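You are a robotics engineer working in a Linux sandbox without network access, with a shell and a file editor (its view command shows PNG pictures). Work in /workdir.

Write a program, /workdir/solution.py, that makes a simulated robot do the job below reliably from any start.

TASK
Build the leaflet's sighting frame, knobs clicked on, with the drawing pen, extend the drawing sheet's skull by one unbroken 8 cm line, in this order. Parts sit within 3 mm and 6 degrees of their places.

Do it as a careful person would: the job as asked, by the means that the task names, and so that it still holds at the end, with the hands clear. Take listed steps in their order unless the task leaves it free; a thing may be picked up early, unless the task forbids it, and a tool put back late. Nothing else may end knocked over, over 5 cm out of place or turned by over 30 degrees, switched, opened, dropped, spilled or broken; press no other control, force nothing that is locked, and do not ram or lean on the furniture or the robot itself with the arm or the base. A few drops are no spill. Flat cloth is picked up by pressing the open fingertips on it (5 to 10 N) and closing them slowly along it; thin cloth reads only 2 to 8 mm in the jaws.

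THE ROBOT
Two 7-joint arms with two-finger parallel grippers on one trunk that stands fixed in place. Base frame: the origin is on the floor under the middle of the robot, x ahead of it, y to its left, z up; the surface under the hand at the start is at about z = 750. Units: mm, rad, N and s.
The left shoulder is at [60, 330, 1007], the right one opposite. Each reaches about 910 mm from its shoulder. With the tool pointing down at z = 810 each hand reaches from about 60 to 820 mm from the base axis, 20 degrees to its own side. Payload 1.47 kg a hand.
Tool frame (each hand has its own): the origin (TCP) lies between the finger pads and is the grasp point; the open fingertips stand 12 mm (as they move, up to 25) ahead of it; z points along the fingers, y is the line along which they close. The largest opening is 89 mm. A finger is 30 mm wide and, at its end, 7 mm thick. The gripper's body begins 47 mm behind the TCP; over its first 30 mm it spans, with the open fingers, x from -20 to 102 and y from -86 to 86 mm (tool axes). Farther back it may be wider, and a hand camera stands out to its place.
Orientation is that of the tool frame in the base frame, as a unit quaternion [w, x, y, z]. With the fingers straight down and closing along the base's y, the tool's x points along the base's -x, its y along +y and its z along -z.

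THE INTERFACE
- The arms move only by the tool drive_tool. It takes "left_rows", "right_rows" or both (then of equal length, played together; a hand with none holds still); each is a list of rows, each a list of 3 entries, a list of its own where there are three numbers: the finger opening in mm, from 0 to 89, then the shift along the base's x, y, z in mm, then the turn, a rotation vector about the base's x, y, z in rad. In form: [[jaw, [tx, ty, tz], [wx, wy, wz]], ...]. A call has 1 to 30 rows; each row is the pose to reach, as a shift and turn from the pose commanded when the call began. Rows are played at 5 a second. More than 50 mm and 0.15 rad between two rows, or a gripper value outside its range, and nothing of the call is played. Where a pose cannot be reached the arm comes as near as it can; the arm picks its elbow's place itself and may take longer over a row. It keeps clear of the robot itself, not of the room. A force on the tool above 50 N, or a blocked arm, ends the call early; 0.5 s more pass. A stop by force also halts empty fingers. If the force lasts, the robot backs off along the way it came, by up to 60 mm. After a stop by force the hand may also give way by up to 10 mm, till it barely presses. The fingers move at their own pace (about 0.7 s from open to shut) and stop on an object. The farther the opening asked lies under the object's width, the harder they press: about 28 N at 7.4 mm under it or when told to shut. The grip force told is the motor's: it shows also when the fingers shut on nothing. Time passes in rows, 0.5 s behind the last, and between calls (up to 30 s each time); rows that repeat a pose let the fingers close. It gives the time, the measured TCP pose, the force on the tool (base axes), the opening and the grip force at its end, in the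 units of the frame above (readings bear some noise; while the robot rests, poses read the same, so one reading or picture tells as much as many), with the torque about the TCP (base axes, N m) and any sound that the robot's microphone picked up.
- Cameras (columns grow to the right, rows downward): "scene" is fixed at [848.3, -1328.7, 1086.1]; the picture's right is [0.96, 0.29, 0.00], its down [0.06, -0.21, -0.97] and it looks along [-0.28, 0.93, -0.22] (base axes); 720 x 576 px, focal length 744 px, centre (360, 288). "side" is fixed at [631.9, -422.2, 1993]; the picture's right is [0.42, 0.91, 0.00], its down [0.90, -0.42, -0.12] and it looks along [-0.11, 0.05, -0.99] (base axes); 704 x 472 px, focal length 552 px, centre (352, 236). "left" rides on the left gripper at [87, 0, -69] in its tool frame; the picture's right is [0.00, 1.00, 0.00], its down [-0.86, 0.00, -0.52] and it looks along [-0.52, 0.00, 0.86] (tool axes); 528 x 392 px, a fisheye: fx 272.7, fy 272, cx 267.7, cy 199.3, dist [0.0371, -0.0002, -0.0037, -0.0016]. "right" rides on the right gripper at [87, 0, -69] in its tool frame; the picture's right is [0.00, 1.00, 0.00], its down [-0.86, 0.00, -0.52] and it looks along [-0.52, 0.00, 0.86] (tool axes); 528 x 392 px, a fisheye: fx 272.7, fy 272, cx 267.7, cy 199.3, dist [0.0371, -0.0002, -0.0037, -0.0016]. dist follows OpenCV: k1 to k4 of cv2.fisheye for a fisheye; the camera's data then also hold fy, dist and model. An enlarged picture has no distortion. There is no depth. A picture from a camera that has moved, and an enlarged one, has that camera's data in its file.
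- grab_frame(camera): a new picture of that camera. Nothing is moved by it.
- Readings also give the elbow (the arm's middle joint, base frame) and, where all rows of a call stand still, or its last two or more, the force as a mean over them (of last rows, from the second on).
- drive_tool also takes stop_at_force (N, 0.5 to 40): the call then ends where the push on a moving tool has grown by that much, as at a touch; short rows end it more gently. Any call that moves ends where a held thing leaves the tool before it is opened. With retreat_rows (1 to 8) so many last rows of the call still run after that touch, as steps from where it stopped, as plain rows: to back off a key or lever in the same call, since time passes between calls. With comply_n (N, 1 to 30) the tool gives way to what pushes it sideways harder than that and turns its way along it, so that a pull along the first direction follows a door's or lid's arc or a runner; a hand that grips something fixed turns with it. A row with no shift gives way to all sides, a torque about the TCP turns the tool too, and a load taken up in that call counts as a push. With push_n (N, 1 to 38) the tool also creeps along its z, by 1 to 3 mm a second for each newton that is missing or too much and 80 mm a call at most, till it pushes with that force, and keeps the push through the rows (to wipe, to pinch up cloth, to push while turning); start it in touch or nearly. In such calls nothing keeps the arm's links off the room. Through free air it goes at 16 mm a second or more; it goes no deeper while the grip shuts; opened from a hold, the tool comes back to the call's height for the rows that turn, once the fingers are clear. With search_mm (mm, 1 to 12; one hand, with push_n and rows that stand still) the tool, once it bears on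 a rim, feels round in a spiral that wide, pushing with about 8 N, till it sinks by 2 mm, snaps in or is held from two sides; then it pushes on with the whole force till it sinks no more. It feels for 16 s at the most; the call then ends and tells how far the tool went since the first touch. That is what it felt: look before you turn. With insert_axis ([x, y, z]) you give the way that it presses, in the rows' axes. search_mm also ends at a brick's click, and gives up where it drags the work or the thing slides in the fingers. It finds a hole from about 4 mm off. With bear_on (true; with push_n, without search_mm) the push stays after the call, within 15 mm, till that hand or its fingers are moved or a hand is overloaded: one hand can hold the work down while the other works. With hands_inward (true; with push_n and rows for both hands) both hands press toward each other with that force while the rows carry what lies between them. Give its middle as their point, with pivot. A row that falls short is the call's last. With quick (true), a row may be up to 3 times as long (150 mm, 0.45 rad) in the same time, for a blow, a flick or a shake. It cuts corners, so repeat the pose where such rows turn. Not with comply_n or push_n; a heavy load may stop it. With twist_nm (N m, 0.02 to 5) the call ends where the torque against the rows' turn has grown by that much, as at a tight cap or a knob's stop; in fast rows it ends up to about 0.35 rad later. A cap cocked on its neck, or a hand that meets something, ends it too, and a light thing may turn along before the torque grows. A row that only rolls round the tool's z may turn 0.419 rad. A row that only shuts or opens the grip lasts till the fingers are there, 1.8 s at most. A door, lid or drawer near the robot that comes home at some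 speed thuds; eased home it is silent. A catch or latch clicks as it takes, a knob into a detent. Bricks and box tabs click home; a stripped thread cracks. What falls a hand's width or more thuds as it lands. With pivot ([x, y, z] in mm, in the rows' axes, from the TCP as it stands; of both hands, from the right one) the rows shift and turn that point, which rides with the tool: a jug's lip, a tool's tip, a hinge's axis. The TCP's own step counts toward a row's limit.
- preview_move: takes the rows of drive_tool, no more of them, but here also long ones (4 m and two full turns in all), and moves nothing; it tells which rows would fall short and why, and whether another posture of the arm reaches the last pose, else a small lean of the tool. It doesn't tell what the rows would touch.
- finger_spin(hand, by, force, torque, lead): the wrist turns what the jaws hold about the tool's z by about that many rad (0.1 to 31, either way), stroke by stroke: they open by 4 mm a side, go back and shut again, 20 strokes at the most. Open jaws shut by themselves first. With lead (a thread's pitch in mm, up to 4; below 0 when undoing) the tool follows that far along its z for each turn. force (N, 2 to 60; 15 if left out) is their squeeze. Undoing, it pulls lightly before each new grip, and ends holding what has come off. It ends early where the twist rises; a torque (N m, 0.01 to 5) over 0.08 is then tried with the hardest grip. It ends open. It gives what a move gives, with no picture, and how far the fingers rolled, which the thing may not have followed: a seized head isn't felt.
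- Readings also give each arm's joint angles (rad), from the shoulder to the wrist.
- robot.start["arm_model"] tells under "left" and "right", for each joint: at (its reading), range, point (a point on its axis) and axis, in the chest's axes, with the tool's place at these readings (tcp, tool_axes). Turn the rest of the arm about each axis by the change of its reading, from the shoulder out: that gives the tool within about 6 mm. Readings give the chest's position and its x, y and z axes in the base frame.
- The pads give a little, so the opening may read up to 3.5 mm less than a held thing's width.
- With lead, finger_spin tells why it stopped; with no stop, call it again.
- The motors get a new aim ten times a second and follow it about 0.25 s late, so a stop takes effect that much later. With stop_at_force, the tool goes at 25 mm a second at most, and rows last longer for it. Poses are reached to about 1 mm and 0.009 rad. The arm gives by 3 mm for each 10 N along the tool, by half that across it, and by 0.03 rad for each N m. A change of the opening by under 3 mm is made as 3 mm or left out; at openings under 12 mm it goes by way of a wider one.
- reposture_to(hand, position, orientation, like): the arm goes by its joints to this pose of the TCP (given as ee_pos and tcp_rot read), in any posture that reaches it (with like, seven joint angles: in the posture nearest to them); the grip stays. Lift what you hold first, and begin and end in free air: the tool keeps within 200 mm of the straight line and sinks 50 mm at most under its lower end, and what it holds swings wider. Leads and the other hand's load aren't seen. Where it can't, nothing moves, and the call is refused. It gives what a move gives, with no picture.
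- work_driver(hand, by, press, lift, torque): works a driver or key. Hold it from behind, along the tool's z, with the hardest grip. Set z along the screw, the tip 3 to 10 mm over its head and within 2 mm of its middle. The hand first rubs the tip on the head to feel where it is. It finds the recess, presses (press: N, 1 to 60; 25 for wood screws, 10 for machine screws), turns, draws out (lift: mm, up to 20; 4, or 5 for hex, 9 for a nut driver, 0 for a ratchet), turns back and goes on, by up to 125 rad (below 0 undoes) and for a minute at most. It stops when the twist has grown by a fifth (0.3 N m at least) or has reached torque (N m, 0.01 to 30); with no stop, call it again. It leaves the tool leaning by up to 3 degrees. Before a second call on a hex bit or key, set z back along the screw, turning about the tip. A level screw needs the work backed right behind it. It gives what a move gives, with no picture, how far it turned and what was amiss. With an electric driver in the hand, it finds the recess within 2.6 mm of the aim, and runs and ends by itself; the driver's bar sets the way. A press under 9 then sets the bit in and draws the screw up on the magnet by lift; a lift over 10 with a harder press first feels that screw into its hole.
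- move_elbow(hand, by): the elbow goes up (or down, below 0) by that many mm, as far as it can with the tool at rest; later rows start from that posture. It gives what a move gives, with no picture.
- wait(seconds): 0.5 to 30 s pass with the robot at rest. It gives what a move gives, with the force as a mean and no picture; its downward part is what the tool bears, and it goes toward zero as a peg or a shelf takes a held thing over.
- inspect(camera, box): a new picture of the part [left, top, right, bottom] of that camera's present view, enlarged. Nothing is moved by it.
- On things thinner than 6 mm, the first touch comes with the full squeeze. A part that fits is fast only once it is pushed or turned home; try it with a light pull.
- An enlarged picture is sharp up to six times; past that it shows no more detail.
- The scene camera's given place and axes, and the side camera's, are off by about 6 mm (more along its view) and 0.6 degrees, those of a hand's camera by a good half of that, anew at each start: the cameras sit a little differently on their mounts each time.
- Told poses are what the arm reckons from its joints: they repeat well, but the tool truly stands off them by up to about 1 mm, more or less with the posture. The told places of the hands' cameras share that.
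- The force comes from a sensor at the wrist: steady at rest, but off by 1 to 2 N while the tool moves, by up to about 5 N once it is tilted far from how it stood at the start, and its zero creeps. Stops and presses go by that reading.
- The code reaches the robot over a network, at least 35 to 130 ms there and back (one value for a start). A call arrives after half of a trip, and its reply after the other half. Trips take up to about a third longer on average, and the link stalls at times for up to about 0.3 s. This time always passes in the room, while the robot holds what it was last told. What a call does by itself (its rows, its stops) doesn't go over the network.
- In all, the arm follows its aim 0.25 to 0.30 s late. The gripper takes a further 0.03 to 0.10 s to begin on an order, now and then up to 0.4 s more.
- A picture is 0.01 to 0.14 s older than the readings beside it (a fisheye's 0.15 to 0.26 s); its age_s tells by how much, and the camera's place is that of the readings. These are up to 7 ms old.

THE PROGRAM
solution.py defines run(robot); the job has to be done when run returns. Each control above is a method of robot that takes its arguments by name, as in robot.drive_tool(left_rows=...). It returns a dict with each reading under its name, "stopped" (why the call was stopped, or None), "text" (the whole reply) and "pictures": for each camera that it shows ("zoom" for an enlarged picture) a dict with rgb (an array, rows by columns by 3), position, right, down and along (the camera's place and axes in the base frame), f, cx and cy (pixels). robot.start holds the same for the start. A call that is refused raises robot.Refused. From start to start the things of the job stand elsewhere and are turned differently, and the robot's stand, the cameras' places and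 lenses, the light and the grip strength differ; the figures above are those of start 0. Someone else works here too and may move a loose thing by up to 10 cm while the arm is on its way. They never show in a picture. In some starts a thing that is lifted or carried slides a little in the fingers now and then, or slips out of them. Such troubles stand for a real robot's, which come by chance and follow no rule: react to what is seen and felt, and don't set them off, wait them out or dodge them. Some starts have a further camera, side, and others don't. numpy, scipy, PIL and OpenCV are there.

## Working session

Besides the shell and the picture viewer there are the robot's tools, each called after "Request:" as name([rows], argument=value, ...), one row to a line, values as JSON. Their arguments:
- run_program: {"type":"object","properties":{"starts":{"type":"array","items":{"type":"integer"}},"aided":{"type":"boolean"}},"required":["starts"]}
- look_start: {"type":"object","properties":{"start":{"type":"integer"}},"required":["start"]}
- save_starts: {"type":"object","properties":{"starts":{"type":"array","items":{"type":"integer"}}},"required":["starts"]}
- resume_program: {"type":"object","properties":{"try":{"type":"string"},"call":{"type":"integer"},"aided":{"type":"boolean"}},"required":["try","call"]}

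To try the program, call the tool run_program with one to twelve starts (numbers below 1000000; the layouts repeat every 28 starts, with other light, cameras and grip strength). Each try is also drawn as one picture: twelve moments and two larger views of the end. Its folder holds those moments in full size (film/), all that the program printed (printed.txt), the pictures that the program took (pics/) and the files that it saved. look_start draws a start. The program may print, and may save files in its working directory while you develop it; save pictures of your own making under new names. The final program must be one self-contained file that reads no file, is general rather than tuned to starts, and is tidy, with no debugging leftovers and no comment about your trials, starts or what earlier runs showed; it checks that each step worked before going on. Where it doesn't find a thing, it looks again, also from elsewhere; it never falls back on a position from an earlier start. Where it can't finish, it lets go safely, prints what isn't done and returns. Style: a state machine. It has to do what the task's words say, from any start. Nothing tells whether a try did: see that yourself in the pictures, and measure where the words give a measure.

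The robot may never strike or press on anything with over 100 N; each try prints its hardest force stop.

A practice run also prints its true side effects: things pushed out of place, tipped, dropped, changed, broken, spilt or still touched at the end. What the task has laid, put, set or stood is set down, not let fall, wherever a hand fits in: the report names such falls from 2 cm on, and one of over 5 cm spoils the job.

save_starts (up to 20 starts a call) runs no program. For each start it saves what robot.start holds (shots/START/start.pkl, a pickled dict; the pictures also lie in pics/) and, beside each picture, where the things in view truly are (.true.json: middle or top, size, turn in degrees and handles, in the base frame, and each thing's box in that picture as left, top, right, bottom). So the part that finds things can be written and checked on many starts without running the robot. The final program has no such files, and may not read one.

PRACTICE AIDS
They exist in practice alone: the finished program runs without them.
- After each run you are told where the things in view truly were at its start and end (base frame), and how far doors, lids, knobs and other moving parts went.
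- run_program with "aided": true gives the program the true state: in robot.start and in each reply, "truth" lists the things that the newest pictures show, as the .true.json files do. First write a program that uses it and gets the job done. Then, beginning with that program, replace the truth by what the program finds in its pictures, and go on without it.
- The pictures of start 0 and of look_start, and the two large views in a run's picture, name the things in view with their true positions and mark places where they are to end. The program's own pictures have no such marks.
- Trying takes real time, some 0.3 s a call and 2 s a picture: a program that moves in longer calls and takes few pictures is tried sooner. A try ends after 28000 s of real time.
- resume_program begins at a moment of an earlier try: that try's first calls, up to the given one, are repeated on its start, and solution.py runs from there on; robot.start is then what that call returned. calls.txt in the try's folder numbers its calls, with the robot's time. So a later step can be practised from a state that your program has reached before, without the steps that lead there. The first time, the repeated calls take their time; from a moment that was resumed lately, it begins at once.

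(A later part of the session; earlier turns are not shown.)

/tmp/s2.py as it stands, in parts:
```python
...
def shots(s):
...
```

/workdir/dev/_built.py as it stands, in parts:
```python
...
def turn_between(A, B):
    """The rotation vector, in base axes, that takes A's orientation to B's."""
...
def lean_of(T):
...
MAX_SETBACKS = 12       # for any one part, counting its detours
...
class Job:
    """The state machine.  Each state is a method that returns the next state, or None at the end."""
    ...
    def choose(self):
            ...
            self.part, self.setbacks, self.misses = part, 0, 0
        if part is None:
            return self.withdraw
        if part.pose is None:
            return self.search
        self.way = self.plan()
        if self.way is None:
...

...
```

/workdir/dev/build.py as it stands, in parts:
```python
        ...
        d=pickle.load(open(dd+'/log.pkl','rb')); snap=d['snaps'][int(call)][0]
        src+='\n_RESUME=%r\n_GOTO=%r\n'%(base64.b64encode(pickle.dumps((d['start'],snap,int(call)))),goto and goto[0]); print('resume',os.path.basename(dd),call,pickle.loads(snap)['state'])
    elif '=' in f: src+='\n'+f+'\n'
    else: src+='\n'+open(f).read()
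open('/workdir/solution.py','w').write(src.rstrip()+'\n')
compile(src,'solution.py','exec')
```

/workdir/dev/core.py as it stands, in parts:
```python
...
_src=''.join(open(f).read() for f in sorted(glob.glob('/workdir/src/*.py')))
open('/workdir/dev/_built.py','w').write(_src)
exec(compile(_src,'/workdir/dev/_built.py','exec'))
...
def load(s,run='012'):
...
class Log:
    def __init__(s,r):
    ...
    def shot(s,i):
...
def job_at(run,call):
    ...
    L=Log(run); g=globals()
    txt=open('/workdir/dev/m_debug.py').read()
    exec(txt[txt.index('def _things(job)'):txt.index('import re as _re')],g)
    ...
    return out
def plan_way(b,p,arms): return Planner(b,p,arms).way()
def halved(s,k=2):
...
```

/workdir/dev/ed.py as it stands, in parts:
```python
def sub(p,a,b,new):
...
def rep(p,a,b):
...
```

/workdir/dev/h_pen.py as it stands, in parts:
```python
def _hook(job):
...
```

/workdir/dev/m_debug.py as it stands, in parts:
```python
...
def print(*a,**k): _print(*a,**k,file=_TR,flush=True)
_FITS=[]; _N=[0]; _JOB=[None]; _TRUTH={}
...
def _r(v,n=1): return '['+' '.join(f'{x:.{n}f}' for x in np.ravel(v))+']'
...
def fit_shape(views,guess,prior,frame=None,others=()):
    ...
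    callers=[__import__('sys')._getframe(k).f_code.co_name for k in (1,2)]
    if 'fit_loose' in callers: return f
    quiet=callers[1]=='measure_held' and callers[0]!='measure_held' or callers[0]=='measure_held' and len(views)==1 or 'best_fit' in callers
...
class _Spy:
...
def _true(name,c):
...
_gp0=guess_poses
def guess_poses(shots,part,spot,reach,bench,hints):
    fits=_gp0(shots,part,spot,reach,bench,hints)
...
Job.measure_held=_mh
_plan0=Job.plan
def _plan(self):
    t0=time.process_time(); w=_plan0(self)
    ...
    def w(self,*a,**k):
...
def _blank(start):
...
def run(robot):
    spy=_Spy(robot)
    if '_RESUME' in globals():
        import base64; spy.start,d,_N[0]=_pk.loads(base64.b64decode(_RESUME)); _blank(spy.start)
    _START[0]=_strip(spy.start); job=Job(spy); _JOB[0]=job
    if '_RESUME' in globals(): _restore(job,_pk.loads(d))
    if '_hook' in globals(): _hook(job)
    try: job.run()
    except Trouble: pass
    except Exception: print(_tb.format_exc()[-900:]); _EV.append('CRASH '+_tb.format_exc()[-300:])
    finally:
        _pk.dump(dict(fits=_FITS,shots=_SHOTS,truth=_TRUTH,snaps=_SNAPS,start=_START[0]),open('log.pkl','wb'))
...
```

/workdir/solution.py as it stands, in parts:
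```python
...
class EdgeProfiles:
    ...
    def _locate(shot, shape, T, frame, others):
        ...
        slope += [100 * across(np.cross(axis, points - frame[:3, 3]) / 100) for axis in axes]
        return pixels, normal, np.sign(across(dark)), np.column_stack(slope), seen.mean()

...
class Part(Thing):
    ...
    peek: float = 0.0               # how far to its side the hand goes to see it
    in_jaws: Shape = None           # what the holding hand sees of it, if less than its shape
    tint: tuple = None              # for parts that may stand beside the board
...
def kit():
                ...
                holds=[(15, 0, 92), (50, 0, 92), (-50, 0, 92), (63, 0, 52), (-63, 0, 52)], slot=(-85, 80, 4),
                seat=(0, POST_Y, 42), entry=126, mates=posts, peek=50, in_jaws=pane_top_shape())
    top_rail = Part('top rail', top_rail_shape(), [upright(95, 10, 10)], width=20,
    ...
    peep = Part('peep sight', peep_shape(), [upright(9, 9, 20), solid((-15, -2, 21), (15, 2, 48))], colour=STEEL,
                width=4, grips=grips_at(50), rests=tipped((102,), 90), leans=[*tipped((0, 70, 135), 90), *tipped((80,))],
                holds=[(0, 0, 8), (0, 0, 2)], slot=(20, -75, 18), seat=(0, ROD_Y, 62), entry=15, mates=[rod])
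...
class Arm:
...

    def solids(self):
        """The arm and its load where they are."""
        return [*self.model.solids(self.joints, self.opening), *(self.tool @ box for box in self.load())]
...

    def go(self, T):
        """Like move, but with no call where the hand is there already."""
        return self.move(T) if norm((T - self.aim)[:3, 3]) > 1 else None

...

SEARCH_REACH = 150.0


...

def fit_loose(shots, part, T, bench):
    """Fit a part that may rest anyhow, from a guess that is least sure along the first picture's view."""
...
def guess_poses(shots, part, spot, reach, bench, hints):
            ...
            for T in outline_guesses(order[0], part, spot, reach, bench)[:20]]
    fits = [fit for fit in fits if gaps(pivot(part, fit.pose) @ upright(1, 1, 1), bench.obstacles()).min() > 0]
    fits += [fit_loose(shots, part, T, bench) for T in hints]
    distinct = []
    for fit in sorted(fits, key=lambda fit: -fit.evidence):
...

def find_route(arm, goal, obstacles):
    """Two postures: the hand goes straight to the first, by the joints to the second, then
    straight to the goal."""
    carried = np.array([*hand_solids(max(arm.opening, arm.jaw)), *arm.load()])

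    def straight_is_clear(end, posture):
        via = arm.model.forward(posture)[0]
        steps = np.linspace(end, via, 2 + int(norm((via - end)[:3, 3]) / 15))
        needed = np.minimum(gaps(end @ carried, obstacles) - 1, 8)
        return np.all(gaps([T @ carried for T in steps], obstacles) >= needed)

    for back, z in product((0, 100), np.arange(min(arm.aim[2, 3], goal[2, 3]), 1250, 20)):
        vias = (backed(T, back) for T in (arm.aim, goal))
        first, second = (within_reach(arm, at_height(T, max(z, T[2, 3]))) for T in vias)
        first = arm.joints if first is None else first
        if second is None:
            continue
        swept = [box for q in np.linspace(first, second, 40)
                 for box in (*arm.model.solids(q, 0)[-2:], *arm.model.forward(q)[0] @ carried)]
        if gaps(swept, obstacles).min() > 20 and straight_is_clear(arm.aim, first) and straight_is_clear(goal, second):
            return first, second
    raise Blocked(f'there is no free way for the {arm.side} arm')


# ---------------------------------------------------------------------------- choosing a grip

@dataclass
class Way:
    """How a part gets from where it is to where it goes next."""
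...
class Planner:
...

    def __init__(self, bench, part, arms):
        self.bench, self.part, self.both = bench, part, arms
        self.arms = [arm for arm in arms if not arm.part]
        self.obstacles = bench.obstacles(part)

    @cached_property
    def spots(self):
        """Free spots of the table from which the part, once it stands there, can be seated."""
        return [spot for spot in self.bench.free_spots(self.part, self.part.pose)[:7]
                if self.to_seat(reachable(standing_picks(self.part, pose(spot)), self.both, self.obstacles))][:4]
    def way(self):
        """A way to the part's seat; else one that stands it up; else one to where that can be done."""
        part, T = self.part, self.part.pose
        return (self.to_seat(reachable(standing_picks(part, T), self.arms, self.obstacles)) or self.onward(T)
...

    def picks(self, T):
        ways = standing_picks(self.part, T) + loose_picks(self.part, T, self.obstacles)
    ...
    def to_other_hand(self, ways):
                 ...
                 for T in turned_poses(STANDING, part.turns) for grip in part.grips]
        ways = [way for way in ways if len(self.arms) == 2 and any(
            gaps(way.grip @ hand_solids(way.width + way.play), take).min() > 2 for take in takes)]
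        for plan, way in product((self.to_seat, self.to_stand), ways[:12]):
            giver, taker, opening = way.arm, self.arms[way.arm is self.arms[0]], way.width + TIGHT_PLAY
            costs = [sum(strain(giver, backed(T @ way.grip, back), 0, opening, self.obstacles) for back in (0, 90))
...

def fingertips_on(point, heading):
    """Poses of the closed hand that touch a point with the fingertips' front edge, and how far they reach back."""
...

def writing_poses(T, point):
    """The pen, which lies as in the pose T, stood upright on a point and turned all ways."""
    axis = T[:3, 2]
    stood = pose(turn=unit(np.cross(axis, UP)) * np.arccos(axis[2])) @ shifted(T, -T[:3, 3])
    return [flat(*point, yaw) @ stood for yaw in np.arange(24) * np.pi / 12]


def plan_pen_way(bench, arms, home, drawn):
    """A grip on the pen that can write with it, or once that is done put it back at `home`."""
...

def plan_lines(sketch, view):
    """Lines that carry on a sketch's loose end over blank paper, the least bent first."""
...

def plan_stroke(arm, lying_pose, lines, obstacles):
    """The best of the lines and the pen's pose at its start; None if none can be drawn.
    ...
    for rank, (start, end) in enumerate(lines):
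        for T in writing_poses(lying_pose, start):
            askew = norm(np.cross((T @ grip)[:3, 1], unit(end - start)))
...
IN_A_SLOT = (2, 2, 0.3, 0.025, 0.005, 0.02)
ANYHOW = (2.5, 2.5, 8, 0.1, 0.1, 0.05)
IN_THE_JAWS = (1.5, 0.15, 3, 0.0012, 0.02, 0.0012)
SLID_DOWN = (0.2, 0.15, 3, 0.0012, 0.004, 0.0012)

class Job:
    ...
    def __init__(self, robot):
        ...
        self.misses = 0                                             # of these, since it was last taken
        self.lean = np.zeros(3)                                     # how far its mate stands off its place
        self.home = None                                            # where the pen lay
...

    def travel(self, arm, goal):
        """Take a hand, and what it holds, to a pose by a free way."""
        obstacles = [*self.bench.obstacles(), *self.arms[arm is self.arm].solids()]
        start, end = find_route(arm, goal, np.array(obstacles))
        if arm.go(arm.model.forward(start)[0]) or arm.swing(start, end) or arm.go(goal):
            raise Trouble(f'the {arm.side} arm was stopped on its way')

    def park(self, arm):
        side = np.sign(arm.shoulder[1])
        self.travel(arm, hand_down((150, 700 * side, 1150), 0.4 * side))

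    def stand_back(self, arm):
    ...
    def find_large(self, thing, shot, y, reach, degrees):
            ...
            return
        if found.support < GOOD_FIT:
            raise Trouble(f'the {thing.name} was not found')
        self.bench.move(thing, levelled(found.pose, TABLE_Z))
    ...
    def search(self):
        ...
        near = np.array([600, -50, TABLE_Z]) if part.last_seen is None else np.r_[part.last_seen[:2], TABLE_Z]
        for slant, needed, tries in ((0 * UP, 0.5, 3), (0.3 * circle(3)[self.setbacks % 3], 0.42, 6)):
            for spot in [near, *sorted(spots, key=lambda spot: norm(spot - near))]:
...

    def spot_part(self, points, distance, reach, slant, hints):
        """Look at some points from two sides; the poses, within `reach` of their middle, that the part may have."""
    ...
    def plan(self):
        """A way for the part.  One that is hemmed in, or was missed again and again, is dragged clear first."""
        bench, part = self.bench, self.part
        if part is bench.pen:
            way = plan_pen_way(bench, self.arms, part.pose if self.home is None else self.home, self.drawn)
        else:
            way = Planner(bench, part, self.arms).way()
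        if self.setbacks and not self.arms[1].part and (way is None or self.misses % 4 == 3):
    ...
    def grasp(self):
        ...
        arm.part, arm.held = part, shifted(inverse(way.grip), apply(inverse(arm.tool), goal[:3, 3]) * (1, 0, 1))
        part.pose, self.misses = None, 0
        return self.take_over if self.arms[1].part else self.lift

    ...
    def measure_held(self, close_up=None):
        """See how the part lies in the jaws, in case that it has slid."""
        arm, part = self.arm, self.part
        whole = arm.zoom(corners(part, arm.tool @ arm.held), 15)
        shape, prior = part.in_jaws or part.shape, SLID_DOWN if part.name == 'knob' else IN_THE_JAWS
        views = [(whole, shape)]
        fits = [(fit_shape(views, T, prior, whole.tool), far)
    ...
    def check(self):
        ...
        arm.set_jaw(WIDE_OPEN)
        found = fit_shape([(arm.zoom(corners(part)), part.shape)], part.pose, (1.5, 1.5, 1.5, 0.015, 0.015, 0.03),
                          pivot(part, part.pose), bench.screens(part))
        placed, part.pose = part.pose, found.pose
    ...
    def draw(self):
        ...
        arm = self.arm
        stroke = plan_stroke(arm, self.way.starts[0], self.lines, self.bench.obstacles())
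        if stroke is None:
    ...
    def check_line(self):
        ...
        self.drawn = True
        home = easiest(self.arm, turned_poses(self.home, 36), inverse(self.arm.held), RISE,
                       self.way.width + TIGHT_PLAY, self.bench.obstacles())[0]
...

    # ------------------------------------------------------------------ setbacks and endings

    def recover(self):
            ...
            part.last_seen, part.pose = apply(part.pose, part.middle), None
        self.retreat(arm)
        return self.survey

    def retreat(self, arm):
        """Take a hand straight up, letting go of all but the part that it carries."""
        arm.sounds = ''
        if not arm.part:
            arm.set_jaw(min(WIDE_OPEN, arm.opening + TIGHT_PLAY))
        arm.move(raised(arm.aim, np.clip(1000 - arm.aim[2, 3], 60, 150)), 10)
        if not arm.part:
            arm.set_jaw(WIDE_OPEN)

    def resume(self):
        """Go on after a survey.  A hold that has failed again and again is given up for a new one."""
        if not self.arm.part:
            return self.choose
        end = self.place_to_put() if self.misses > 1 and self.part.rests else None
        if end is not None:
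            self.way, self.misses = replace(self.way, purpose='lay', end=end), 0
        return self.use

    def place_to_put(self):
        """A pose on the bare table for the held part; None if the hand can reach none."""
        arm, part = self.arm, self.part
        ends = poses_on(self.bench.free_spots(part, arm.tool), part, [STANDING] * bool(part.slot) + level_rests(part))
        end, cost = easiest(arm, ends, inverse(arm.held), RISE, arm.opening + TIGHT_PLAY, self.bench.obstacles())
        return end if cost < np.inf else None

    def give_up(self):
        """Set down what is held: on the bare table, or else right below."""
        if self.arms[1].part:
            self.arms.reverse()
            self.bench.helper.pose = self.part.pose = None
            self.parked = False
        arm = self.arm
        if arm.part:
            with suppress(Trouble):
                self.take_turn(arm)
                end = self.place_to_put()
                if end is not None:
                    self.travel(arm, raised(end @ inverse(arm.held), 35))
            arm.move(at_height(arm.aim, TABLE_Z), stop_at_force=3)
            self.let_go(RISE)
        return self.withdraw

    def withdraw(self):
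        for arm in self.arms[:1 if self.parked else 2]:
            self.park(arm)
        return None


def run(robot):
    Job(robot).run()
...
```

```bash
cd /workdir && cat dev/ed.py && cat > /tmp/e1.py <<'EOF'
import sys; sys.path.insert(0,'/workdir/dev')
from ed import *
# small fixes
rep('c_fit','np.column_stack(slope), seen.mean()','np.column_stack(slope), seen.sum() / max(1, len(seen))')
rep('d_parts',"    in_jaws: Shape = None           # what the holding hand sees of it, if less than its shape","    edge_on: Shape = None           # what is seen of it from right above, if less than its shape")
rep('d_parts','in_jaws=pane_top_shape()','edge_on=pane_top_shape()')
rep('d_parts',"grips=grips_at(50), rests","grips=grips_at(50, pitches=(0.0, -0.25, 0.25, 0.45)), rests")
rep('g_bench','''    fits = [fit for fit in fits if gaps(pivot(part, fit.pose) @ upright(1, 1, 1), bench.obstacles()).min() > 0]
''','''    fits = [fit for fit in fits if gaps(pivot(part, fit.pose) @ upright(1, 1, 1), bench.obstacles()).min() > 0
            and gaps(fit.pose @ np.array(part.solids), bench.obstacles()).min() > -9]
''')
sub('g_bench','def fit_loose(','def guess_poses(','''def tone_of(shots, part, T, others):
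    """How well the pictures show a part's colour where it would be in the pose T."""
    core = apply(T, part.lattice((-0.5, 0, 0.5)))
    seen = [likeness(shot.sample(shot.project(core)[None])[0], part.colour)[shot.sees(core, others)] for shot in shots]
    return np.concatenate([[0], *seen]).mean()


def fit_loose(shots, part, T, bench):
    """Fit a part that may rest anyhow, from a guess that is least sure along the first picture's view."""
    middle = apply(T, part.middle)
    frame = pose(middle, np.pi * unit(UP + unit(shots[0].eye - middle)))
    others = bench.screens(bench.board, bench.base)
    fit = fit_shape([(shot, part.shape) for shot in shots], T, ANYHOW, frame, others)
    fit.tone = tone_of(shots, part, fit.pose, others)
    return fit


''')
rep('g_bench','''SEARCH_REACH = 150.0
''','''def swung_poses(shot, part, tool, T):
    """Poses between the pads in which a picture from the side may show a part that was held in the pose T."""
    plane = tool @ pose((0, 0, 12), (-np.pi / 2 * np.sign(apply(inverse(tool), shot.eye)[1]), 0, 0))
    back, pads = inverse(plane), plane @ solid((-14, -12, -1), (14, 14, 1))
    rest = shifted(back @ T, -apply(back @ T, part.middle) * (1, 1, 0))
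    view = Shot(shot.picture, back @ shot.camera, back @ shot.tool, shot.opening)
    search = OutlineSearch(view, part, 0 * UP, part.size + 12, min(1.5, part.size / 30))
    poses = (plane @ P for _, P in search.best(rest, np.arange(0, 2 * np.pi, min(0.2, 3 / part.size)), 100))
    return [P for P in poses if gaps(P @ np.array(part.solids), pads).min() < 0][:12]


def fit_held(side, own, part, T):
    """Fit a held part, last seen in the pose T, to a picture from the side and one from its own hand."""
    fingers, fits = [(own.tool, finger_blocks(own.opening))], []
    for guess in [*swung_poses(side, part, own.tool, T), *(P for P, _ in slid_poses(part, own.tool, T)[:5])]:
        frame = shifted(own.tool, apply(guess, part.middle) - own.tool[:3, 3])
        fits.append(fit_shape([(side, part.shape), (own, part.edge_on or part.shape)], guess, SWUNG, frame, fingers))
        fits[-1].tone = tone_of([side, own], part, fits[-1].pose, fingers)
    return max(fits, key=lambda fit: fit.support * min(1.0, 0.3 + fit.tone))


SEARCH_REACH = 150.0
''')
# routes
sub('h_plan','def find_route(','# ---------------------------------------------------------------------------- choosing a grip','''def find_route(arm, goal, obstacles):
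    """Two postures: the hand goes straight to the first, by the joints to the second, then straight to the goal.

    Where it can, it leaves room for its load to slide and swing down.
    """
    carried = np.array([*hand_solids(max(arm.opening, arm.jaw)), *arm.load()])

    def straight_is_clear(end, posture):
        via = arm.model.forward(posture)[0]
        steps = np.linspace(end, via, 2 + int(norm((via - end)[:3, 3]) / 15))
        needed = np.minimum(gaps(end @ carried, obstacles) - 1, 8)
        return np.all(gaps([T @ carried for T in steps], obstacles) >= needed)

    def swept(posture, hang):
        T = arm.model.forward(posture)[0]
        return [*arm.model.solids(posture, 0)[-2:], *T @ carried, pose(T[:3, 3]) @ upright(10, 10, -hang)]

    for hang, back, z in product((arm.hang(), 1), (0, 100), np.arange(min(arm.aim[2, 3], goal[2, 3]), 1250, 20)):
        vias = (backed(T, back) for T in (arm.aim, goal))
        first, second = (within_reach(arm, at_height(T, max(z, T[2, 3]))) for T in vias)
        first = arm.joints if first is None else first
        if (second is not None and gaps([swept(q, hang) for q in np.linspace(first, second, 40)], obstacles).min() > 20
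                and straight_is_clear(arm.aim, first) and straight_is_clear(goal, second)):
            return first, second
    raise Blocked(f'there is no free way for the {arm.side} arm')


''')
rep('f_arm','''    def solids(self):
        """The arm and its load''','''    def hang(self):
        """How far under the TCP the load may hang once it has slid and swung."""
        return norm(corners(self.part, self.held)).max() + 30 if self.part else 1.0

    def solids(self):
        """The arm and its load''')
rep('f_arm','''    def go(self, T):
        """Like move, but with no call where the hand is there already."""
        return self.move(T) if''','''    def go(self, T, **options):
        """Like move, but with no call where the hand is there already."""
        return self.move(T, **options) if''')
# planner
rep('h_plan','''    def __init__(self, bench, part, arms):
        self.bench, self.part, self.both = bench, part, arms
        self.arms = [arm for arm in arms if not arm.part]
        self.obstacles = bench.obstacles(part)
''','''    def __init__(self, bench, part, T, arms):
        self.bench, self.part, self.pose, self.both = bench, part, T, arms
        self.arms = [arm for arm in arms if not arm.part]
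        self.obstacles = bench.obstacles(part)
''')
rep('h_plan','self.bench.free_spots(self.part, self.part.pose)[:7]','self.bench.free_spots(self.part, self.pose)[:7]')
rep('h_plan','part, T = self.part, self.part.pose','part, T = self.part, self.pose')
rep('h_plan','''    def picks(self, T):''','''    def way_from(self, hold, keep):
        """A way on for a part in a hand's hold; unless that is one to `keep`, to where it is taken anew."""
        plans = [self.to_stand, self.to_other_hand, self.to_lie]
        plans.insert(0 if keep else 3, self.to_seat)
        return next(filter(None, (plan([hold]) for plan in plans)), None)

    def picks(self, T):''')
rep('h_plan','if len(self.arms) == 2 and any(','if self.bench.helper.pose is None and any(')
rep('h_plan','way.arm, self.arms[way.arm is self.arms[0]]','way.arm, self.both[way.arm is self.both[0]]')
rep('h_plan','''def fingertips_on(''','''def over_bare_table(arm, bench):
    """A pose from which the hand can lower its load, however that hangs, onto the bare table; or None."""
    poses = [hand_down(spot + 50 * UP, yaw, pitch) for spot in bench.free_spots(arm.part, arm.tool)
             for yaw in np.arange(8) * np.pi / 4 for pitch in (0.0, 0.3, 0.6)]
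    costs = [strain(arm, T, arm.hang(), arm.opening + TIGHT_PLAY, bench.obstacles()) + 3 * T[2, 2] for T in poses]
    return raised(poses[np.argmin(costs)], arm.hang() - 30) if min(costs, default=np.inf) < np.inf else None


def fingertips_on(''')
sub('h_plan','def plan_pen_way(','def plan_lines(','''def plan_pen_way(bench, ways, home, write):
    """Of the ways to hold the pen, one that can write with it, or else put it back at `home`."""
    obstacles = bench.obstacles(bench.pen)
    upright_poses = writing_poses(ways[0].starts[0], np.r_[home[:2, 3], SHEET_Z]) if write and ways else []
    return (best_way(ways, upright_poses, 30, obstacles, 'draw')
            or best_way(ways, turned_poses(home, 36), RISE, obstacles))


''')
rep('h_plan','''def writing_poses(T, point):
    """The pen, which lies as in the pose T, stood upright on a point and turned all ways."""
    axis = T[:3, 2]
    stood = pose(turn=unit(np.cross(axis, UP)) * np.arccos(axis[2])) @ shifted(T, -T[:3, 3])
    return [flat(*point, yaw) @ stood for yaw in np.arange(24) * np.pi / 12]


''','')
rep('h_plan',"    upright_poses = writing_poses(ways[0].starts[0], np.r_[home[:2, 3], SHEET_Z]) if write and ways else []\n    return (best_way(ways, upright_poses, 30, obstacles, 'draw')\n",
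 "    return (best_way(ways, turned_poses(flat(*home[:2, 3], SHEET_Z), 24 * write), 30, obstacles, 'draw')\n")
rep('h_plan','def plan_stroke(arm, lying_pose, lines, obstacles):','def plan_stroke(arm, lines, obstacles):')
rep('h_plan','for T in writing_poses(lying_pose, start):','for T in turned_poses(pose(start), 24):')
# job
J='j_job'
rep(J,'SLID_DOWN = (','SWUNG = (3, 0.3, 3, 0.003, 0.04, 0.003)\nSLID_DOWN = (')
rep(J,"        self.lean = np.zeros(3)                                     # how far its mate","        self.examined = False                                       # whether the other hand has seen its hold\n        self.lean = np.zeros(3)                                     # how far its mate")
sub(J,'    def travel(','    def park(','''    def travel(self, arm, goal):
        """Take a hand, and what it holds, to a pose by a free way; with a load, the last stretch by touch."""
        obstacles = [*self.bench.obstacles(), *self.arms[arm is self.arm].solids()]
        start, end = find_route(arm, goal, np.array(obstacles))
        first, second = (arm.model.forward(joints)[0] for joints in (start, end))
        last = (second - goal)[:3, 3]
        near = shifted(goal, unit(last) * min(norm(last), 35 if arm.part else 0))
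        if arm.go(first) or arm.swing(start, end) or arm.go(near) or arm.go(goal, step=10, stop_at_force=5):
            raise Trouble(f'the {arm.side} arm was stopped on its way')

''')
sub(J,"        for slant, needed, tries in ((0 * UP","    def spot_part(",'''        found = Fit(None, 0.0, 0.0)
        for slant, needed, tries in ((0 * UP, 0.5, 3), (0.3 * circle(3)[self.setbacks % 3], 0.42, 6)):
            for spot in [near, *sorted(spots, key=lambda spot: norm(spot - near))]:
                if found.evidence > needed:
                    break
                self.take_turn(min(self.arms, key=lambda arm: norm(spot - arm.shoulder) - 200 * (arm is self.arm)))
                wide = self.spot_part(square(spot, SEARCH_REACH), 340, SEARCH_REACH, slant, bench.known_places(part))
                likely = [guess for guess in wide[:tries]
                          if guess.evidence > max(needed - 0.15, wide[0].evidence - tries / 30)]
                close = [fit for guess in likely
                         for fit in self.spot_part(corners(part, guess.pose), 200, 12, slant, [guess.pose])[:1]]
                found = max([found, *close], key=lambda fit: fit.evidence)
        if found.evidence < 0.35:
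            print(f'The {part.name} cannot be found.')
            return self.give_up
        part.pose = settled(part, found.pose, bench)
        return self.take_stock

''')
rep(J,'''            way = plan_pen_way(bench, self.arms, part.pose if self.home is None else self.home, self.drawn)
        else:
            way = Planner(bench, part, self.arms).way()''','''            way = plan_pen_way(bench, planner.picks(part.pose), part.pose if self.home is None else self.home,
                               not self.drawn)
        else:
            way = planner.way()''')
rep(J,'''        bench, part = self.bench, self.part
        if part is bench.pen:''','''        bench, part = self.bench, self.part
        planner = Planner(bench, part, part.pose, self.arms)
        if part is bench.pen:''')
rep(J,"        part.pose, self.misses = None, 0\n","        part.pose, self.misses, self.examined = None, 0, False\n")
rep(J,'''        arm, part = self.arm, self.part
        whole = arm.zoom(''','''        arm, part = self.arm, self.part
        if self.examined:
            return
        whole = arm.zoom(''')
rep(J,'part.in_jaws or part.shape','part.edge_on or part.shape')
rep(J,'''        if found.support < GOOD_FIT:
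            raise Trouble(f'the {part.name} is not in the jaws as it was')''','''        if found.support < GOOD_FIT or abs(arm.opening - self.way.width) > 4:
            raise Trouble(f'the {part.name} is not in the jaws as it was')''')
rep(J,'''        found = fit_shape([(arm.zoom(corners(part)), part.shape)], part.pose, (1.5, 1.5, 1.5, 0.015, 0.015, 0.03),
                          pivot(part, part.pose), bench.screens(part))''','''        found = fit_shape([(arm.zoom(corners(part)), part.edge_on or part.shape)], part.pose, JUST_PLACED,
                          pivot(part, part.pose), bench.screens(part))''')
rep(J,'ANYHOW = (','JUST_PLACED = (1.5, 1.5, 1.5, 0.015, 0.015, 0.03)\nANYHOW = (')
rep(J,'plan_stroke(arm, self.way.starts[0], self.lines,','plan_stroke(arm, self.lines,')
sub(J,"        home = easiest(self.arm, turned_poses(self.home, 36)","    # ------------------------------------------------------------------ setbacks",'''        return self.go_on

''')
rep(J,'''        self.retreat(arm)
        return self.survey
''','''        self.retreat(arm)
        return self.examine if arm.part else self.survey

    def examine(self):
        """See from the side, with the other hand, how the part lies in the jaws."""
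        (arm, other), part = self.arms, self.part
        self.examined = False
        self.take_turn(arm)
        self.travel(arm, hand_down((400, 0.2 * arm.shoulder[1], 1120)))
        centre, closing = arm.tool[:3, 3] - (15 + part.size / 2) * UP, np.array([0, np.sign(other.shoulder[1]), 0])
        goal = outlook(other, centre, 190 + part.size, np.array([*self.bench.obstacles(), *arm.solids()]), 3 * closing)
        if goal is not None:
            self.parked = False
            self.travel(other, goal)
            side, own = (hand.zoom(centre, 20 + 1.3 * part.size) for hand in (other, arm))
            found = fit_held(side, own, part, arm.tool @ arm.held)
            if found.support > GOOD_FIT:
                arm.held, self.examined = inverse(arm.tool) @ found.pose, True
        return self.survey
''')
sub(J,"    def resume(self):","    def withdraw(",'''    def resume(self):
        """Go on after a survey.  A hold that cannot be made out is given up for a new one."""
        if not self.arm.part:
            return self.choose
        return self.set_down if self.misses > 1 and self.part.rests and not self.examined else self.go_on

    def go_on(self):
        """Plan anew from how the part lies in the jaws; a hold that has failed twice is not kept."""
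        arm, part, bench = self.arm, self.part, self.bench
        hold = Way([arm.tool @ arm.held], inverse(arm.held), arm.opening, TIGHT_PLAY, 0, arm)
        keep = self.misses < 2 and abs(arm.opening - self.way.width) < 4
        if part is bench.pen:
            way = plan_pen_way(bench, [hold], self.home, keep and not self.drawn)
        else:
            way = Planner(bench, part, hold.starts[0], self.arms).way_from(hold, keep)
        self.way = way or self.way
        return self.use if way or not part.rests else self.set_down

    def set_down(self):
        """Put the part on the bare table, to take it anew."""
        if not self.lower_load():
            raise Trouble(f'there is no place to set the {self.part.name} down')
        self.part.last_seen, self.part.pose = self.arm.tool[:3, 3], None
        self.setbacks += 1
        return self.search

    def lower_load(self, anywhere=False):
        """Lower the held part until it touches and let go; False if the bare table is out of reach."""
        arm = self.arm
        self.take_turn(arm)
        goal = arm.aim if anywhere else over_bare_table(arm, self.bench)
        if goal is None:
            return False
        self.travel(arm, goal)
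        arm.move(at_height(goal, TABLE_Z), 10, stop_at_force=3)
        self.let_go(RISE)
        return True

    def give_up(self):
        """Set down what is held: on the bare table, or else right below."""
        if self.arms[1].part:
            self.arms.reverse()
            self.bench.helper.pose = self.part.pose = None
            self.parked = False
        if self.arm.part and not self.lower_load():
            self.lower_load(anywhere=True)
        return self.withdraw

''')
EOF
python /tmp/e1.py && sed -i 's/def plan_way(b,p,arms): return Planner(b,p,arms).way()/def plan_way(b,p,arms): return Planner(b,p,p.pose,arms).way()/' dev/core.py && python dev/build.py dev/m_debug.py && grep -n "_STATES=" solution.py
```

```text
def sub(p,a,b,new):
    p='/workdir/src/'+p; s=open(p).read(); i=s.index(a); j=s.index(b,i) if b else len(s)
    open(p,'w').write(s[:i]+new+s[j:])
def rep(p,a,b):
    p='/workdir/src/'+p; s=open(p).read(); assert s.count(a)==1,(s.count(a),a)
    open(p,'w').write(s.replace(a,b))Traceback (most recent call last):
  File "/tmp/e1.py", line 4, in <module>
    rep('c_fit','np.column_stack(slope), seen.mean()','np.column_stack(slope), seen.sum() / max(1, len(seen))')
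    ~~~^^^^^^^^^^^^^^^^^^^^^^^^^^^^^^^^^^^^^^^^^^^^^^^^^^^^^^^^^^^^^^^^^^^^^^^^^^^^^^^^^^^^^^^^^^^^^^^^^^^^^^^^
  File "/workdir/dev/ed.py", line 5, in rep
    p='/workdir/src/'+p; s=open(p).read(); assert s.count(a)==1,(s.count(a),a)
                           ~~~~^^^
FileNotFoundError: [Errno 2] No such file or directory: '/workdir/src/c_fit'
```

```bash
cd /workdir && diff -rq src old/src_029 ; ls -la /tmp/e1.py && sed -i "s|p='/workdir/src/'+p;|p='/workdir/src/'+p.removesuffix('.py')+'.py';|" dev/ed.py && python /tmp/e1.py && sed -i 's/def plan_way(b,p,arms): return Planner(b,p,arms).way()/def plan_way(b,p,arms): return Planner(b,p,p.pose,arms).way()/' dev/core.py && python dev/build.py dev/m_debug.py && grep -n "_STATES=" solution.py
```

```text
-rw-r--r-- 1 agent agent 16337 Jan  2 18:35 /tmp/e1.py
2268:_STATES='align approach calibrate carry check check_line choose drag draw examine give_up go_on grasp insert lay lift present press read_sketch recover release resume search set_down survey take_over take_stock use withdraw'
```

```bash
cd /workdir && cat > /tmp/e2.py <<'EOF'
import sys; sys.path.insert(0,'/workdir/dev')
from ed import *
rep('j_job','''        if part is None:
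            return self.withdraw
        if part.pose is None:''','''        if part is None or self.setbacks > MAX_SETBACKS:
            return self.give_up
        if part.pose is None:''')
rep('j_job','''        if part is None or self.setbacks > MAX_SETBACKS:
            return self.give_up
''','''        if part is None:
            return self.withdraw
        if self.setbacks > MAX_SETBACKS:
            return self.give_up
''')
s=open('/workdir/dev/build.py').read()
s=s.replace('''src+='\\n_RESUME=%r\\n_GOTO=%r\\n'%(base64.b64encode(pickle.dumps((d['start'],snap,int(call)))),goto and goto[0]);''','''src+='\\n_RESUMES=globals().get("_RESUMES",[])+[(%r,%r)]\\n'%(base64.b64encode(pickle.dumps((d['start'],snap,int(call)))),goto and goto[0]);''')
open('/workdir/dev/build.py','w').write(s)
s=open('/workdir/dev/m_debug.py').read()
s=s.replace('''    if '_RESUME' in globals():
        import base64; spy.start,d,_N[0]=_pk.loads(base64.b64decode(_RESUME)); _blank(spy.start)
''','''    if '_RESUMES' in globals():
        import base64
        def off(r):
            arms=_pk.loads(_pk.loads(base64.b64decode(r[0]))[1])['arms']
            return sum(norm(np.subtract(a['reply'][s+'_ee_pos'],robot.start[s+'_ee_pos'])) for s,a in arms.items())
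        r=min(_RESUMES,key=off)
        if off(r)<3 and robot.start['time_s']>0:
            globals().update(_RESUME=r[0],_GOTO=r[1]); spy.start,d,_N[0]=_pk.loads(base64.b64decode(_RESUME)); _blank(spy.start)
''')
s=s.replace('''_plan0=Job.plan
''','''_fh0=fit_held
def fit_held(side,own,part,T):
    t0=time.process_time(); f=_fh0(side,own,part,T); c=apply(f.pose,part.middle)
    _FITS.append(dict(name=part.name,state='examine',guess=T,prior=SWUNG,frame=own.tool,pose=f.pose,support=f.support,others=[],shots=[side._id,own._id]))
    print(f'      examined#{len(_FITS)-1} s={f.support:.2f} v={f.in_view:.1f} tone={f.tone:.2f} moved={_r(c-apply(T,part.middle))} swing={np.degrees(turn_between(T,f.pose)@own.tool[:3,1]):.1f} at={_r(c)} tilt={np.degrees(lean_of(f.pose)):.1f} {time.process_time()-t0:.0f}s',_true(part.name,c))
    return f
_go0=Job.go_on
def _go(self):
    t0=time.process_time(); out=_go0(self); w=self.way
    print(f'      way on {w.purpose} {w.arm.side} cost {w.cost:.1f} lean {lean_of(w.end@w.grip@pose(turn=(np.pi,0,0))):.2f} to {_r(w.end[:3,3],0)} {time.process_time()-t0:.0f}s'); return out
Job.go_on=_go
_plan0=Job.plan
''')
s=s.replace("    if 'fit_loose' in callers: return f","    if 'fit_loose' in callers or 'fit_held' in callers: return f")
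s=s.replace("    if '_hook' in globals(): _hook(job)\n","""    if '_hook' in globals(): _hook(job)
    if '_UPTO' in globals():
        choose0=Job.choose; n0=sum(p.done for p in job.bench.parts)
        Job.choose=lambda self: None if sum(p.done for p in self.bench.parts)>=n0+_UPTO else choose0(self)
""")
open('/workdir/dev/m_debug.py','w').write(s)
EOF
python /tmp/e2.py; for s in 34 35 39; do dev/pl 029_start$s | grep -m1 '== recover'; done; python dev/build.py dev/m_debug.py _UPTO=1 @029_start35:46 @029_start34:91 @029_start39:50 @029_start31:178
```

```text
 == recover bottom rail @91
 == recover post @46
 == recover post @50
resume 029_start35 46 recover
resume 029_start34 91 recover
resume 029_start39 50 recover
resume 029_start31 178 choose
```

Request:
resume_program(try="029_start35", call=46, aided=true)

```text
start 35: the program ran to its end; ended at 142 s after 37 calls; force stops 0; side effects: none; picture: runs/030_start35/film.png
truly, at the start (base frame, mm): frame base middle [425.0, -335.0, 761.0], turned -80.0 degrees; grooved post middle [517.0, -50.0, 836.0], turned -97.0 degrees; grooved post middle [508.0, -125.0, 836.0], turned -97.0 degrees; bottom rail middle [400.0, 110.0, 778.0], turned -97.0 degrees; grid pane middle [532.0, 89.0, 806.0], turned -97.0 degrees; top rail middle [463.0, 92.0, 780.0], turned -97.0 degrees; sight rod middle [450.0, -57.0, 790.0], turned -97.0 degrees; sight sleeve middle [443.0, -122.0, 788.0], turned -97.0 degrees; peep sight middle [367.0, 3.0, 792.0], turned -97.0 degrees; post knob middle [375.0, -58.0, 778.0], turned -97.0 degrees; post knob middle [367.0, -118.0, 778.0], turned -97.0 degrees; drawing pen middle [742.0, -125.0, 756.0], turned 180.0 degrees; drawing sheet middle [750.0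, -254.0, 750.0], its own corners [[602.0, -49.0, 750.0], [600.0, -459.0, 758.0], [898.0, -460.0, 754.0], [898.0, -40.0, 754.0]], 100% lying open; frame board middle [444.0, 14.0, 764.0], turned -97.0 degrees; frame leaflet middle [402.0, -683.0, 883.0], turned -93.0 degrees; graphite pencil middle [716.0, -523.0, 754.0], turned -2.0 degrees
truly, at the end (base frame, mm): frame base middle [425.0, -335.0, 761.0], turned -80.0 degrees; grooved post middle [517.0, -50.0, 836.0], turned -97.0 degrees; grooved post middle [458.0, -248.0, 836.0], turned 100.0 degrees; bottom rail middle [400.0, 110.0, 778.0], turned -97.0 degrees; grid pane middle [532.0, 89.0, 806.0], turned -97.0 degrees; top rail middle [463.0, 92.0, 780.0], turned -97.0 degrees; sight rod middle [450.0, -57.0, 790.0], turned -97.0 degrees; sight sleeve middle [443.0, -122.0, 788.0], turned -97.0 degrees; peep sight middle [367.0, 3.0, 792.0], turned -97.0 degrees; post knob middle [375.0, -58.0, 778.0], turned -97.0 degrees; post knob middle [367.0, -118.0, 778.0], turned -97.0 degrees; drawing pen middle [742.0, -125.0, 756.0], turned 180.0 degrees; drawing sheet middle [750.0, -254.0, 750.0], its own corners [[602.0, -49.0, 750.0], [600.0, -459.0, 758.0], [898.0, -460.0, 754.0], [898.0, -40.0, 754.0]], 100% lying open; frame board middle [444.0, 14.0, 764.0], turned -97.0 degrees; pen cap middle [742.0, -66.0, 758.0], turned 180.0 degrees; graphite pencil middle [716.0, -523.0, 754.0], turned -2.0 degrees
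SUMMARY seated 1 calls 83 events []
```

Request:
resume_program(try="029_start34", call=91, aided=true)

```text
start 34: the program ran to its end; ended at 426 s after 146 calls; force stops 0; side effects: none; picture: runs/031_start34/film.png
truly, at the start (base frame, mm): frame base middle [429.0, -284.0, 761.0], turned -23.0 degrees; grooved post middle [505.0, -6.0, 836.0], turned -97.0 degrees; grooved post middle [496.0, -80.0, 836.0], turned -97.0 degrees; bottom rail middle [389.0, 155.0, 778.0], turned -97.0 degrees; grid pane middle [521.0, 134.0, 806.0], turned -97.0 degrees; top rail middle [453.0, 137.0, 780.0], turned -97.0 degrees; sight rod middle [439.0, -12.0, 790.0], turned -97.0 degrees; sight sleeve middle [282.0, -185.0, 770.0], turned 1.0 degrees; peep sight middle [356.0, 49.0, 792.0], turned -97.0 degrees; post knob middle [363.0, -13.0, 778.0], turned -97.0 degrees; post knob middle [355.0, -72.0, 778.0], turned -97.0 degrees; drawing pen middle [747.0, -75.0, 756.0], turned -173.0 degrees; drawing sheet middle [750.0, -204.0, 750.0], its own corners [[602.0, 1.0, 750.0], [600.0, -410.0, 758.0], [898.0, -410.0, 754.0], [898.0, 10.0, 754.0]], 100% lying open; frame board middle [433.0, 59.0, 764.0], turned -97.0 degrees
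truly, at the end (base frame, mm): frame base middle [429.0, -284.0, 761.0], turned -23.0 degrees; grooved post middle [521.0, -271.0, 836.0], turned 157.0 degrees; grooved post middle [374.0, -209.0, 836.0], turned 157.0 degrees; bottom rail middle [448.0, -241.0, 782.0], turned -23.0 degrees; grid pane middle [521.0, 134.0, 806.0], turned -97.0 degrees; top rail middle [453.0, 137.0, 780.0], turned -97.0 degrees; sight rod middle [439.0, -12.0, 790.0], turned -97.0 degrees; sight sleeve middle [282.0, -185.0, 770.0], turned 1.0 degrees; peep sight middle [356.0, 49.0, 792.0], turned -97.0 degrees; post knob middle [363.0, -13.0, 778.0], turned -97.0 degrees; post knob middle [355.0, -72.0, 778.0], turned -97.0 degrees; drawing pen middle [747.0, -75.0, 756.0], turned -173.0 degrees; drawing sheet middle [750.0, -204.0, 750.0], its own corners [[602.0, 1.0, 750.0], [600.0, -410.0, 758.0], [898.0, -410.0, 754.0], [898.0, 10.0, 754.0]], 100% lying open; graphite pencil middle [716.0, -473.0, 754.0], turned -2.0 degrees; frame board middle [433.0, 59.0, 764.0], turned -97.0 degrees; frame leaflet middle [394.0, -627.0, 883.0], turned -89.0 degrees
SUMMARY seated 3 calls 237 events ['127:the bottom rail is not in the jaws as it was']
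```

Request:
resume_program(try="029_start39", call=50, aided=true)

```text
start 39: the program ran to its end; ended at 1422 s after 571 calls; force stops 0; side effects: none; picture: runs/032_start39/film.png
truly, at the start (base frame, mm): frame base middle [391.0, -263.0, 761.0], turned 2.0 degrees; grooved post middle [448.0, 35.0, 836.0], turned -91.0 degrees; grooved post middle [446.0, -40.0, 836.0], turned -91.0 degrees; bottom rail middle [317.0, 183.0, 778.0], turned -91.0 degrees; grid pane middle [449.0, 175.0, 806.0], turned -91.0 degrees; top rail middle [381.0, 172.0, 780.0], turned -91.0 degrees; sight rod middle [383.0, 22.0, 790.0], turned -91.0 degrees; sight sleeve middle [241.0, -173.0, 770.0], turned 56.0 degrees; peep sight middle [294.0, 74.0, 792.0], turned -91.0 degrees; post knob middle [307.0, 13.0, 778.0], turned -91.0 degrees; post knob middle [306.0, -47.0, 778.0], turned -91.0 degrees; drawing pen middle [697.0, -25.0, 756.0], turned -173.0 degrees; drawing sheet middle [700.0, -154.0, 750.0], its own corners [[552.0, 51.0, 750.0], [550.0, -360.0, 758.0], [848.0, -360.0, 754.0], [848.0, 60.0, 754.0]], 100% lying open; frame board middle [369.0, 92.0, 764.0], turned -91.0 degrees
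truly, at the end (base frame, mm): frame base middle [391.0, -262.0, 761.0], turned 2.0 degrees; grooved post middle [448.0, 35.0, 836.0], turned -91.0 degrees; grooved post middle [323.0, 428.0, 759.0], turned 85.0 degrees; bottom rail middle [317.0, 183.0, 778.0], turned -91.0 degrees; grid pane middle [449.0, 175.0, 806.0], turned -91.0 degrees; top rail middle [381.0, 172.0, 780.0], turned -91.0 degrees; sight rod middle [383.0, 22.0, 790.0], turned -91.0 degrees; sight sleeve middle [241.0, -173.0, 770.0], turned 56.0 degrees; peep sight middle [294.0, 74.0, 792.0], turned -91.0 degrees; post knob middle [307.0, 13.0, 778.0], turned -91.0 degrees; post knob middle [306.0, -47.0, 778.0], turned -91.0 degrees; drawing pen middle [697.0, -25.0, 756.0], turned -173.0 degrees; drawing sheet middle [700.0, -154.0, 750.0], its own corners [[552.0, 51.0, 750.0], [550.0, -360.0, 758.0], [848.0, -360.0, 754.0], [848.0, 60.0, 754.0]], 100% lying open; frame leaflet middle [360.0, -628.0, 883.0], turned -86.0 degrees
SUMMARY seated 0 calls 621 events ['92:the post stops 15 mm short of its seat', '138:the post stops 18 mm short of its seat', '182:the post stops 20 mm short of its seat', '228:the post stops 21 mm short of its seat', '271:the post stops 21 mm short of its seat', '315:the post stops 21 mm short of its seat', '364:the post stops 21 mm short of its seat', '411:the post stops 21 mm short of its seat', '459:the post stops 21 mm short of its seat', '506:the post stops 20 mm short of its seat', '552:the post stops 13 mm short of its seat', '599:the post stops 19 mm short of its seat']
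```

```bash
cd /workdir && for r in 030_start35 031_start34; do echo "#### $r"; dev/pq $r 1 999 165 | grep -v 'posture differs' | head -48; done
```

```text
#### 030_start35
 == recover post @46
 == examine post @47
 examined#0 s=0.74 v=0.6 tone=0.52 moved=[-9.3 0.1 -33.2] swing=16.2 at=[390.1 -66.4 1043.6] tilt=16.0 1s true [390.0, -67.0, 1042.0] tilt 17
 == survey post @58
 == resume post @62
 == go_on post @62
 way on seat right cost 0.1 lean 0.28 to [458 -250 754] 0s
 == use post @62
 == carry post @71
 == align post @75
 held moved [0.0 0.0 0.0] r=[-0 -0 -0] best=0.60
 fit#16 base s=0.73/0.5 d=[-1.7 1.6 -0.1] r=[-0 0 -4] at=[426.3 -334.9 749.9]
 == insert post @78
 79 t138 drive r n5 j0 [0.0 0.0 -23.0] {sf: 5} -> [457.5 -236.6 914.6] F[0.2 0.2 -0.2] w18.1 g28 STOP 5 (right) FORCE 
 == release post @79
 == check post @81
 fit#17 post s=0.81/0.9 d=[-0.4 0.1 0.7] r=[-7 -3 2] at=[459.4 -248.3 754.7]
Not done: seating the post, seating the bottom rail, seating the grid pane, seating the top rail, seating the knob, seating the knob, seating the sight rod, seating 
#### 031_start34
 == recover bottom rail @91
 == examine bottom rail @92
 examined#0 s=0.35 v=0.6 tone=0.29 moved=[-49.7 1.0 -29.1] swing=89.7 at=[398.2 -65.7 1076.1] tilt=74.2 1s true [476.0, -66.0, 1113.0] tilt 15
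 == survey bottom rail @104
 == resume bottom rail @110
 == go_on bottom rail @110
 way on seat right cost 2.2 lean 0.27 to [447 -241 782] 0s
 == use bottom rail @110
 == carry bottom rail @120
 == align bottom rail @125
 fit#51 bottom rail s=0.21/0.5 d=[3.0 -0.0 1.4] r=[0 15 -0] at=[438.1 -236.1 937.6]
 !! TROUBLE the bottom rail is not in the jaws as it was
 == recover bottom rail @127
 == examine bottom rail @128
 examined#52 s=0.33 v=0.7 tone=0.54 moved=[-52.9 0.6 -40.0] swing=81.7 at=[394.6 -65.0 1065.9] tilt=66.2 1s true [476.0, -65.0, 1114.0] tilt 15
 == survey bottom rail @140
 == resume bottom rail @146
 == set_down bottom rail @146
 163 t271 drive r n18 j0 [0.0 0.0 -172.5] {sf: 3} -> [390.0 419.9 786.3] F[0.1 0.0 1.0] w13.9 g28 STOP 16 (right) FORCE 
 == search bottom rail @165
 guess#68 r150 ev=0.75 s=0.77 v=1.0 tone=0.68 at=[344.4 375.1 762.5] tilt=2 true [345.0, 375.0, 760.0] tilt 0
 guess#69 r150 ev=0.49 s=0.52 v=1.0 tone=0.64 at=[324.5 355.0 762.5] tilt=2 true [345.0, 375.0, 760.0] tilt 0
 guess#70 r150 ev=0.43 s=0.43 v=1.0 tone=0.72 at=[312.6 343.0 762.7] tilt=2 true [345.0, 375.0, 760.0] tilt 0
 guess#71 r12 ev=0.69 s=0.69 v=1.0 tone=0.75 at=[344.8 374.9 758.0] tilt=1 true [345.0, 375.0, 760.0] tilt 0
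 == take_stock bottom rail @208
 == choose bottom rail @208
 way seat left cost 3.7 lean 0.27 from [345 375 750] tilt 0 to [447 -241 782] 0s
 == approach bottom rail @208
 fit#72 bottom rail s=0.83/1.0 d=[-0.3 0.4 -0.0] r=[-2 3 1] at=[344.3 375.1 749.7]
 == grasp bottom rail @215
 218 t392 drive l n4 j28 [-7.5 -7.6 -38.6] {sf: 4} -> [314.2 345.1 785.5] F[0.2 0.8 -0.3] w27.5 g0 
 == lift bottom rail @219
 == use bottom rail @220
 == carry bottom rail @220
 == align bottom rail @228
 fit#108 bottom rail s=0.74/0.5 d=[-0.6 -0.0 1.0] r=[0 1 -0] at=[446.8 -241.4 939.4]
 held moved [-0.0 0.1 0.6] r=[0 -2 -1] best=0.74
 fit#109 base s=0.63/0.3 d=[-0.4 -0.2 -0.3] r=[0 0 1] at=[428.0 -284.9 749.7]
 == insert bottom rail @232
 233 t420 drive l n28 j0 [0.0 0.0 -138.0] {sf: 5} -> [485.5 -256.9 818.3] F[0.5 0.9 -0.8] w13.9 g28 
 == release bottom rail @233
 == check bottom rail @235
 fit#110 bottom rail s=0.89/0.5 d=[1.4 -0.9 0.9] r=[-1 -4 7] at=[448.3 -241.7 772.9]
Not done: seating the grid pane, seating the top rail, seating the knob, seating the knob, seating the sight rod, seating the sight sleeve, seating the peep sight, d
```

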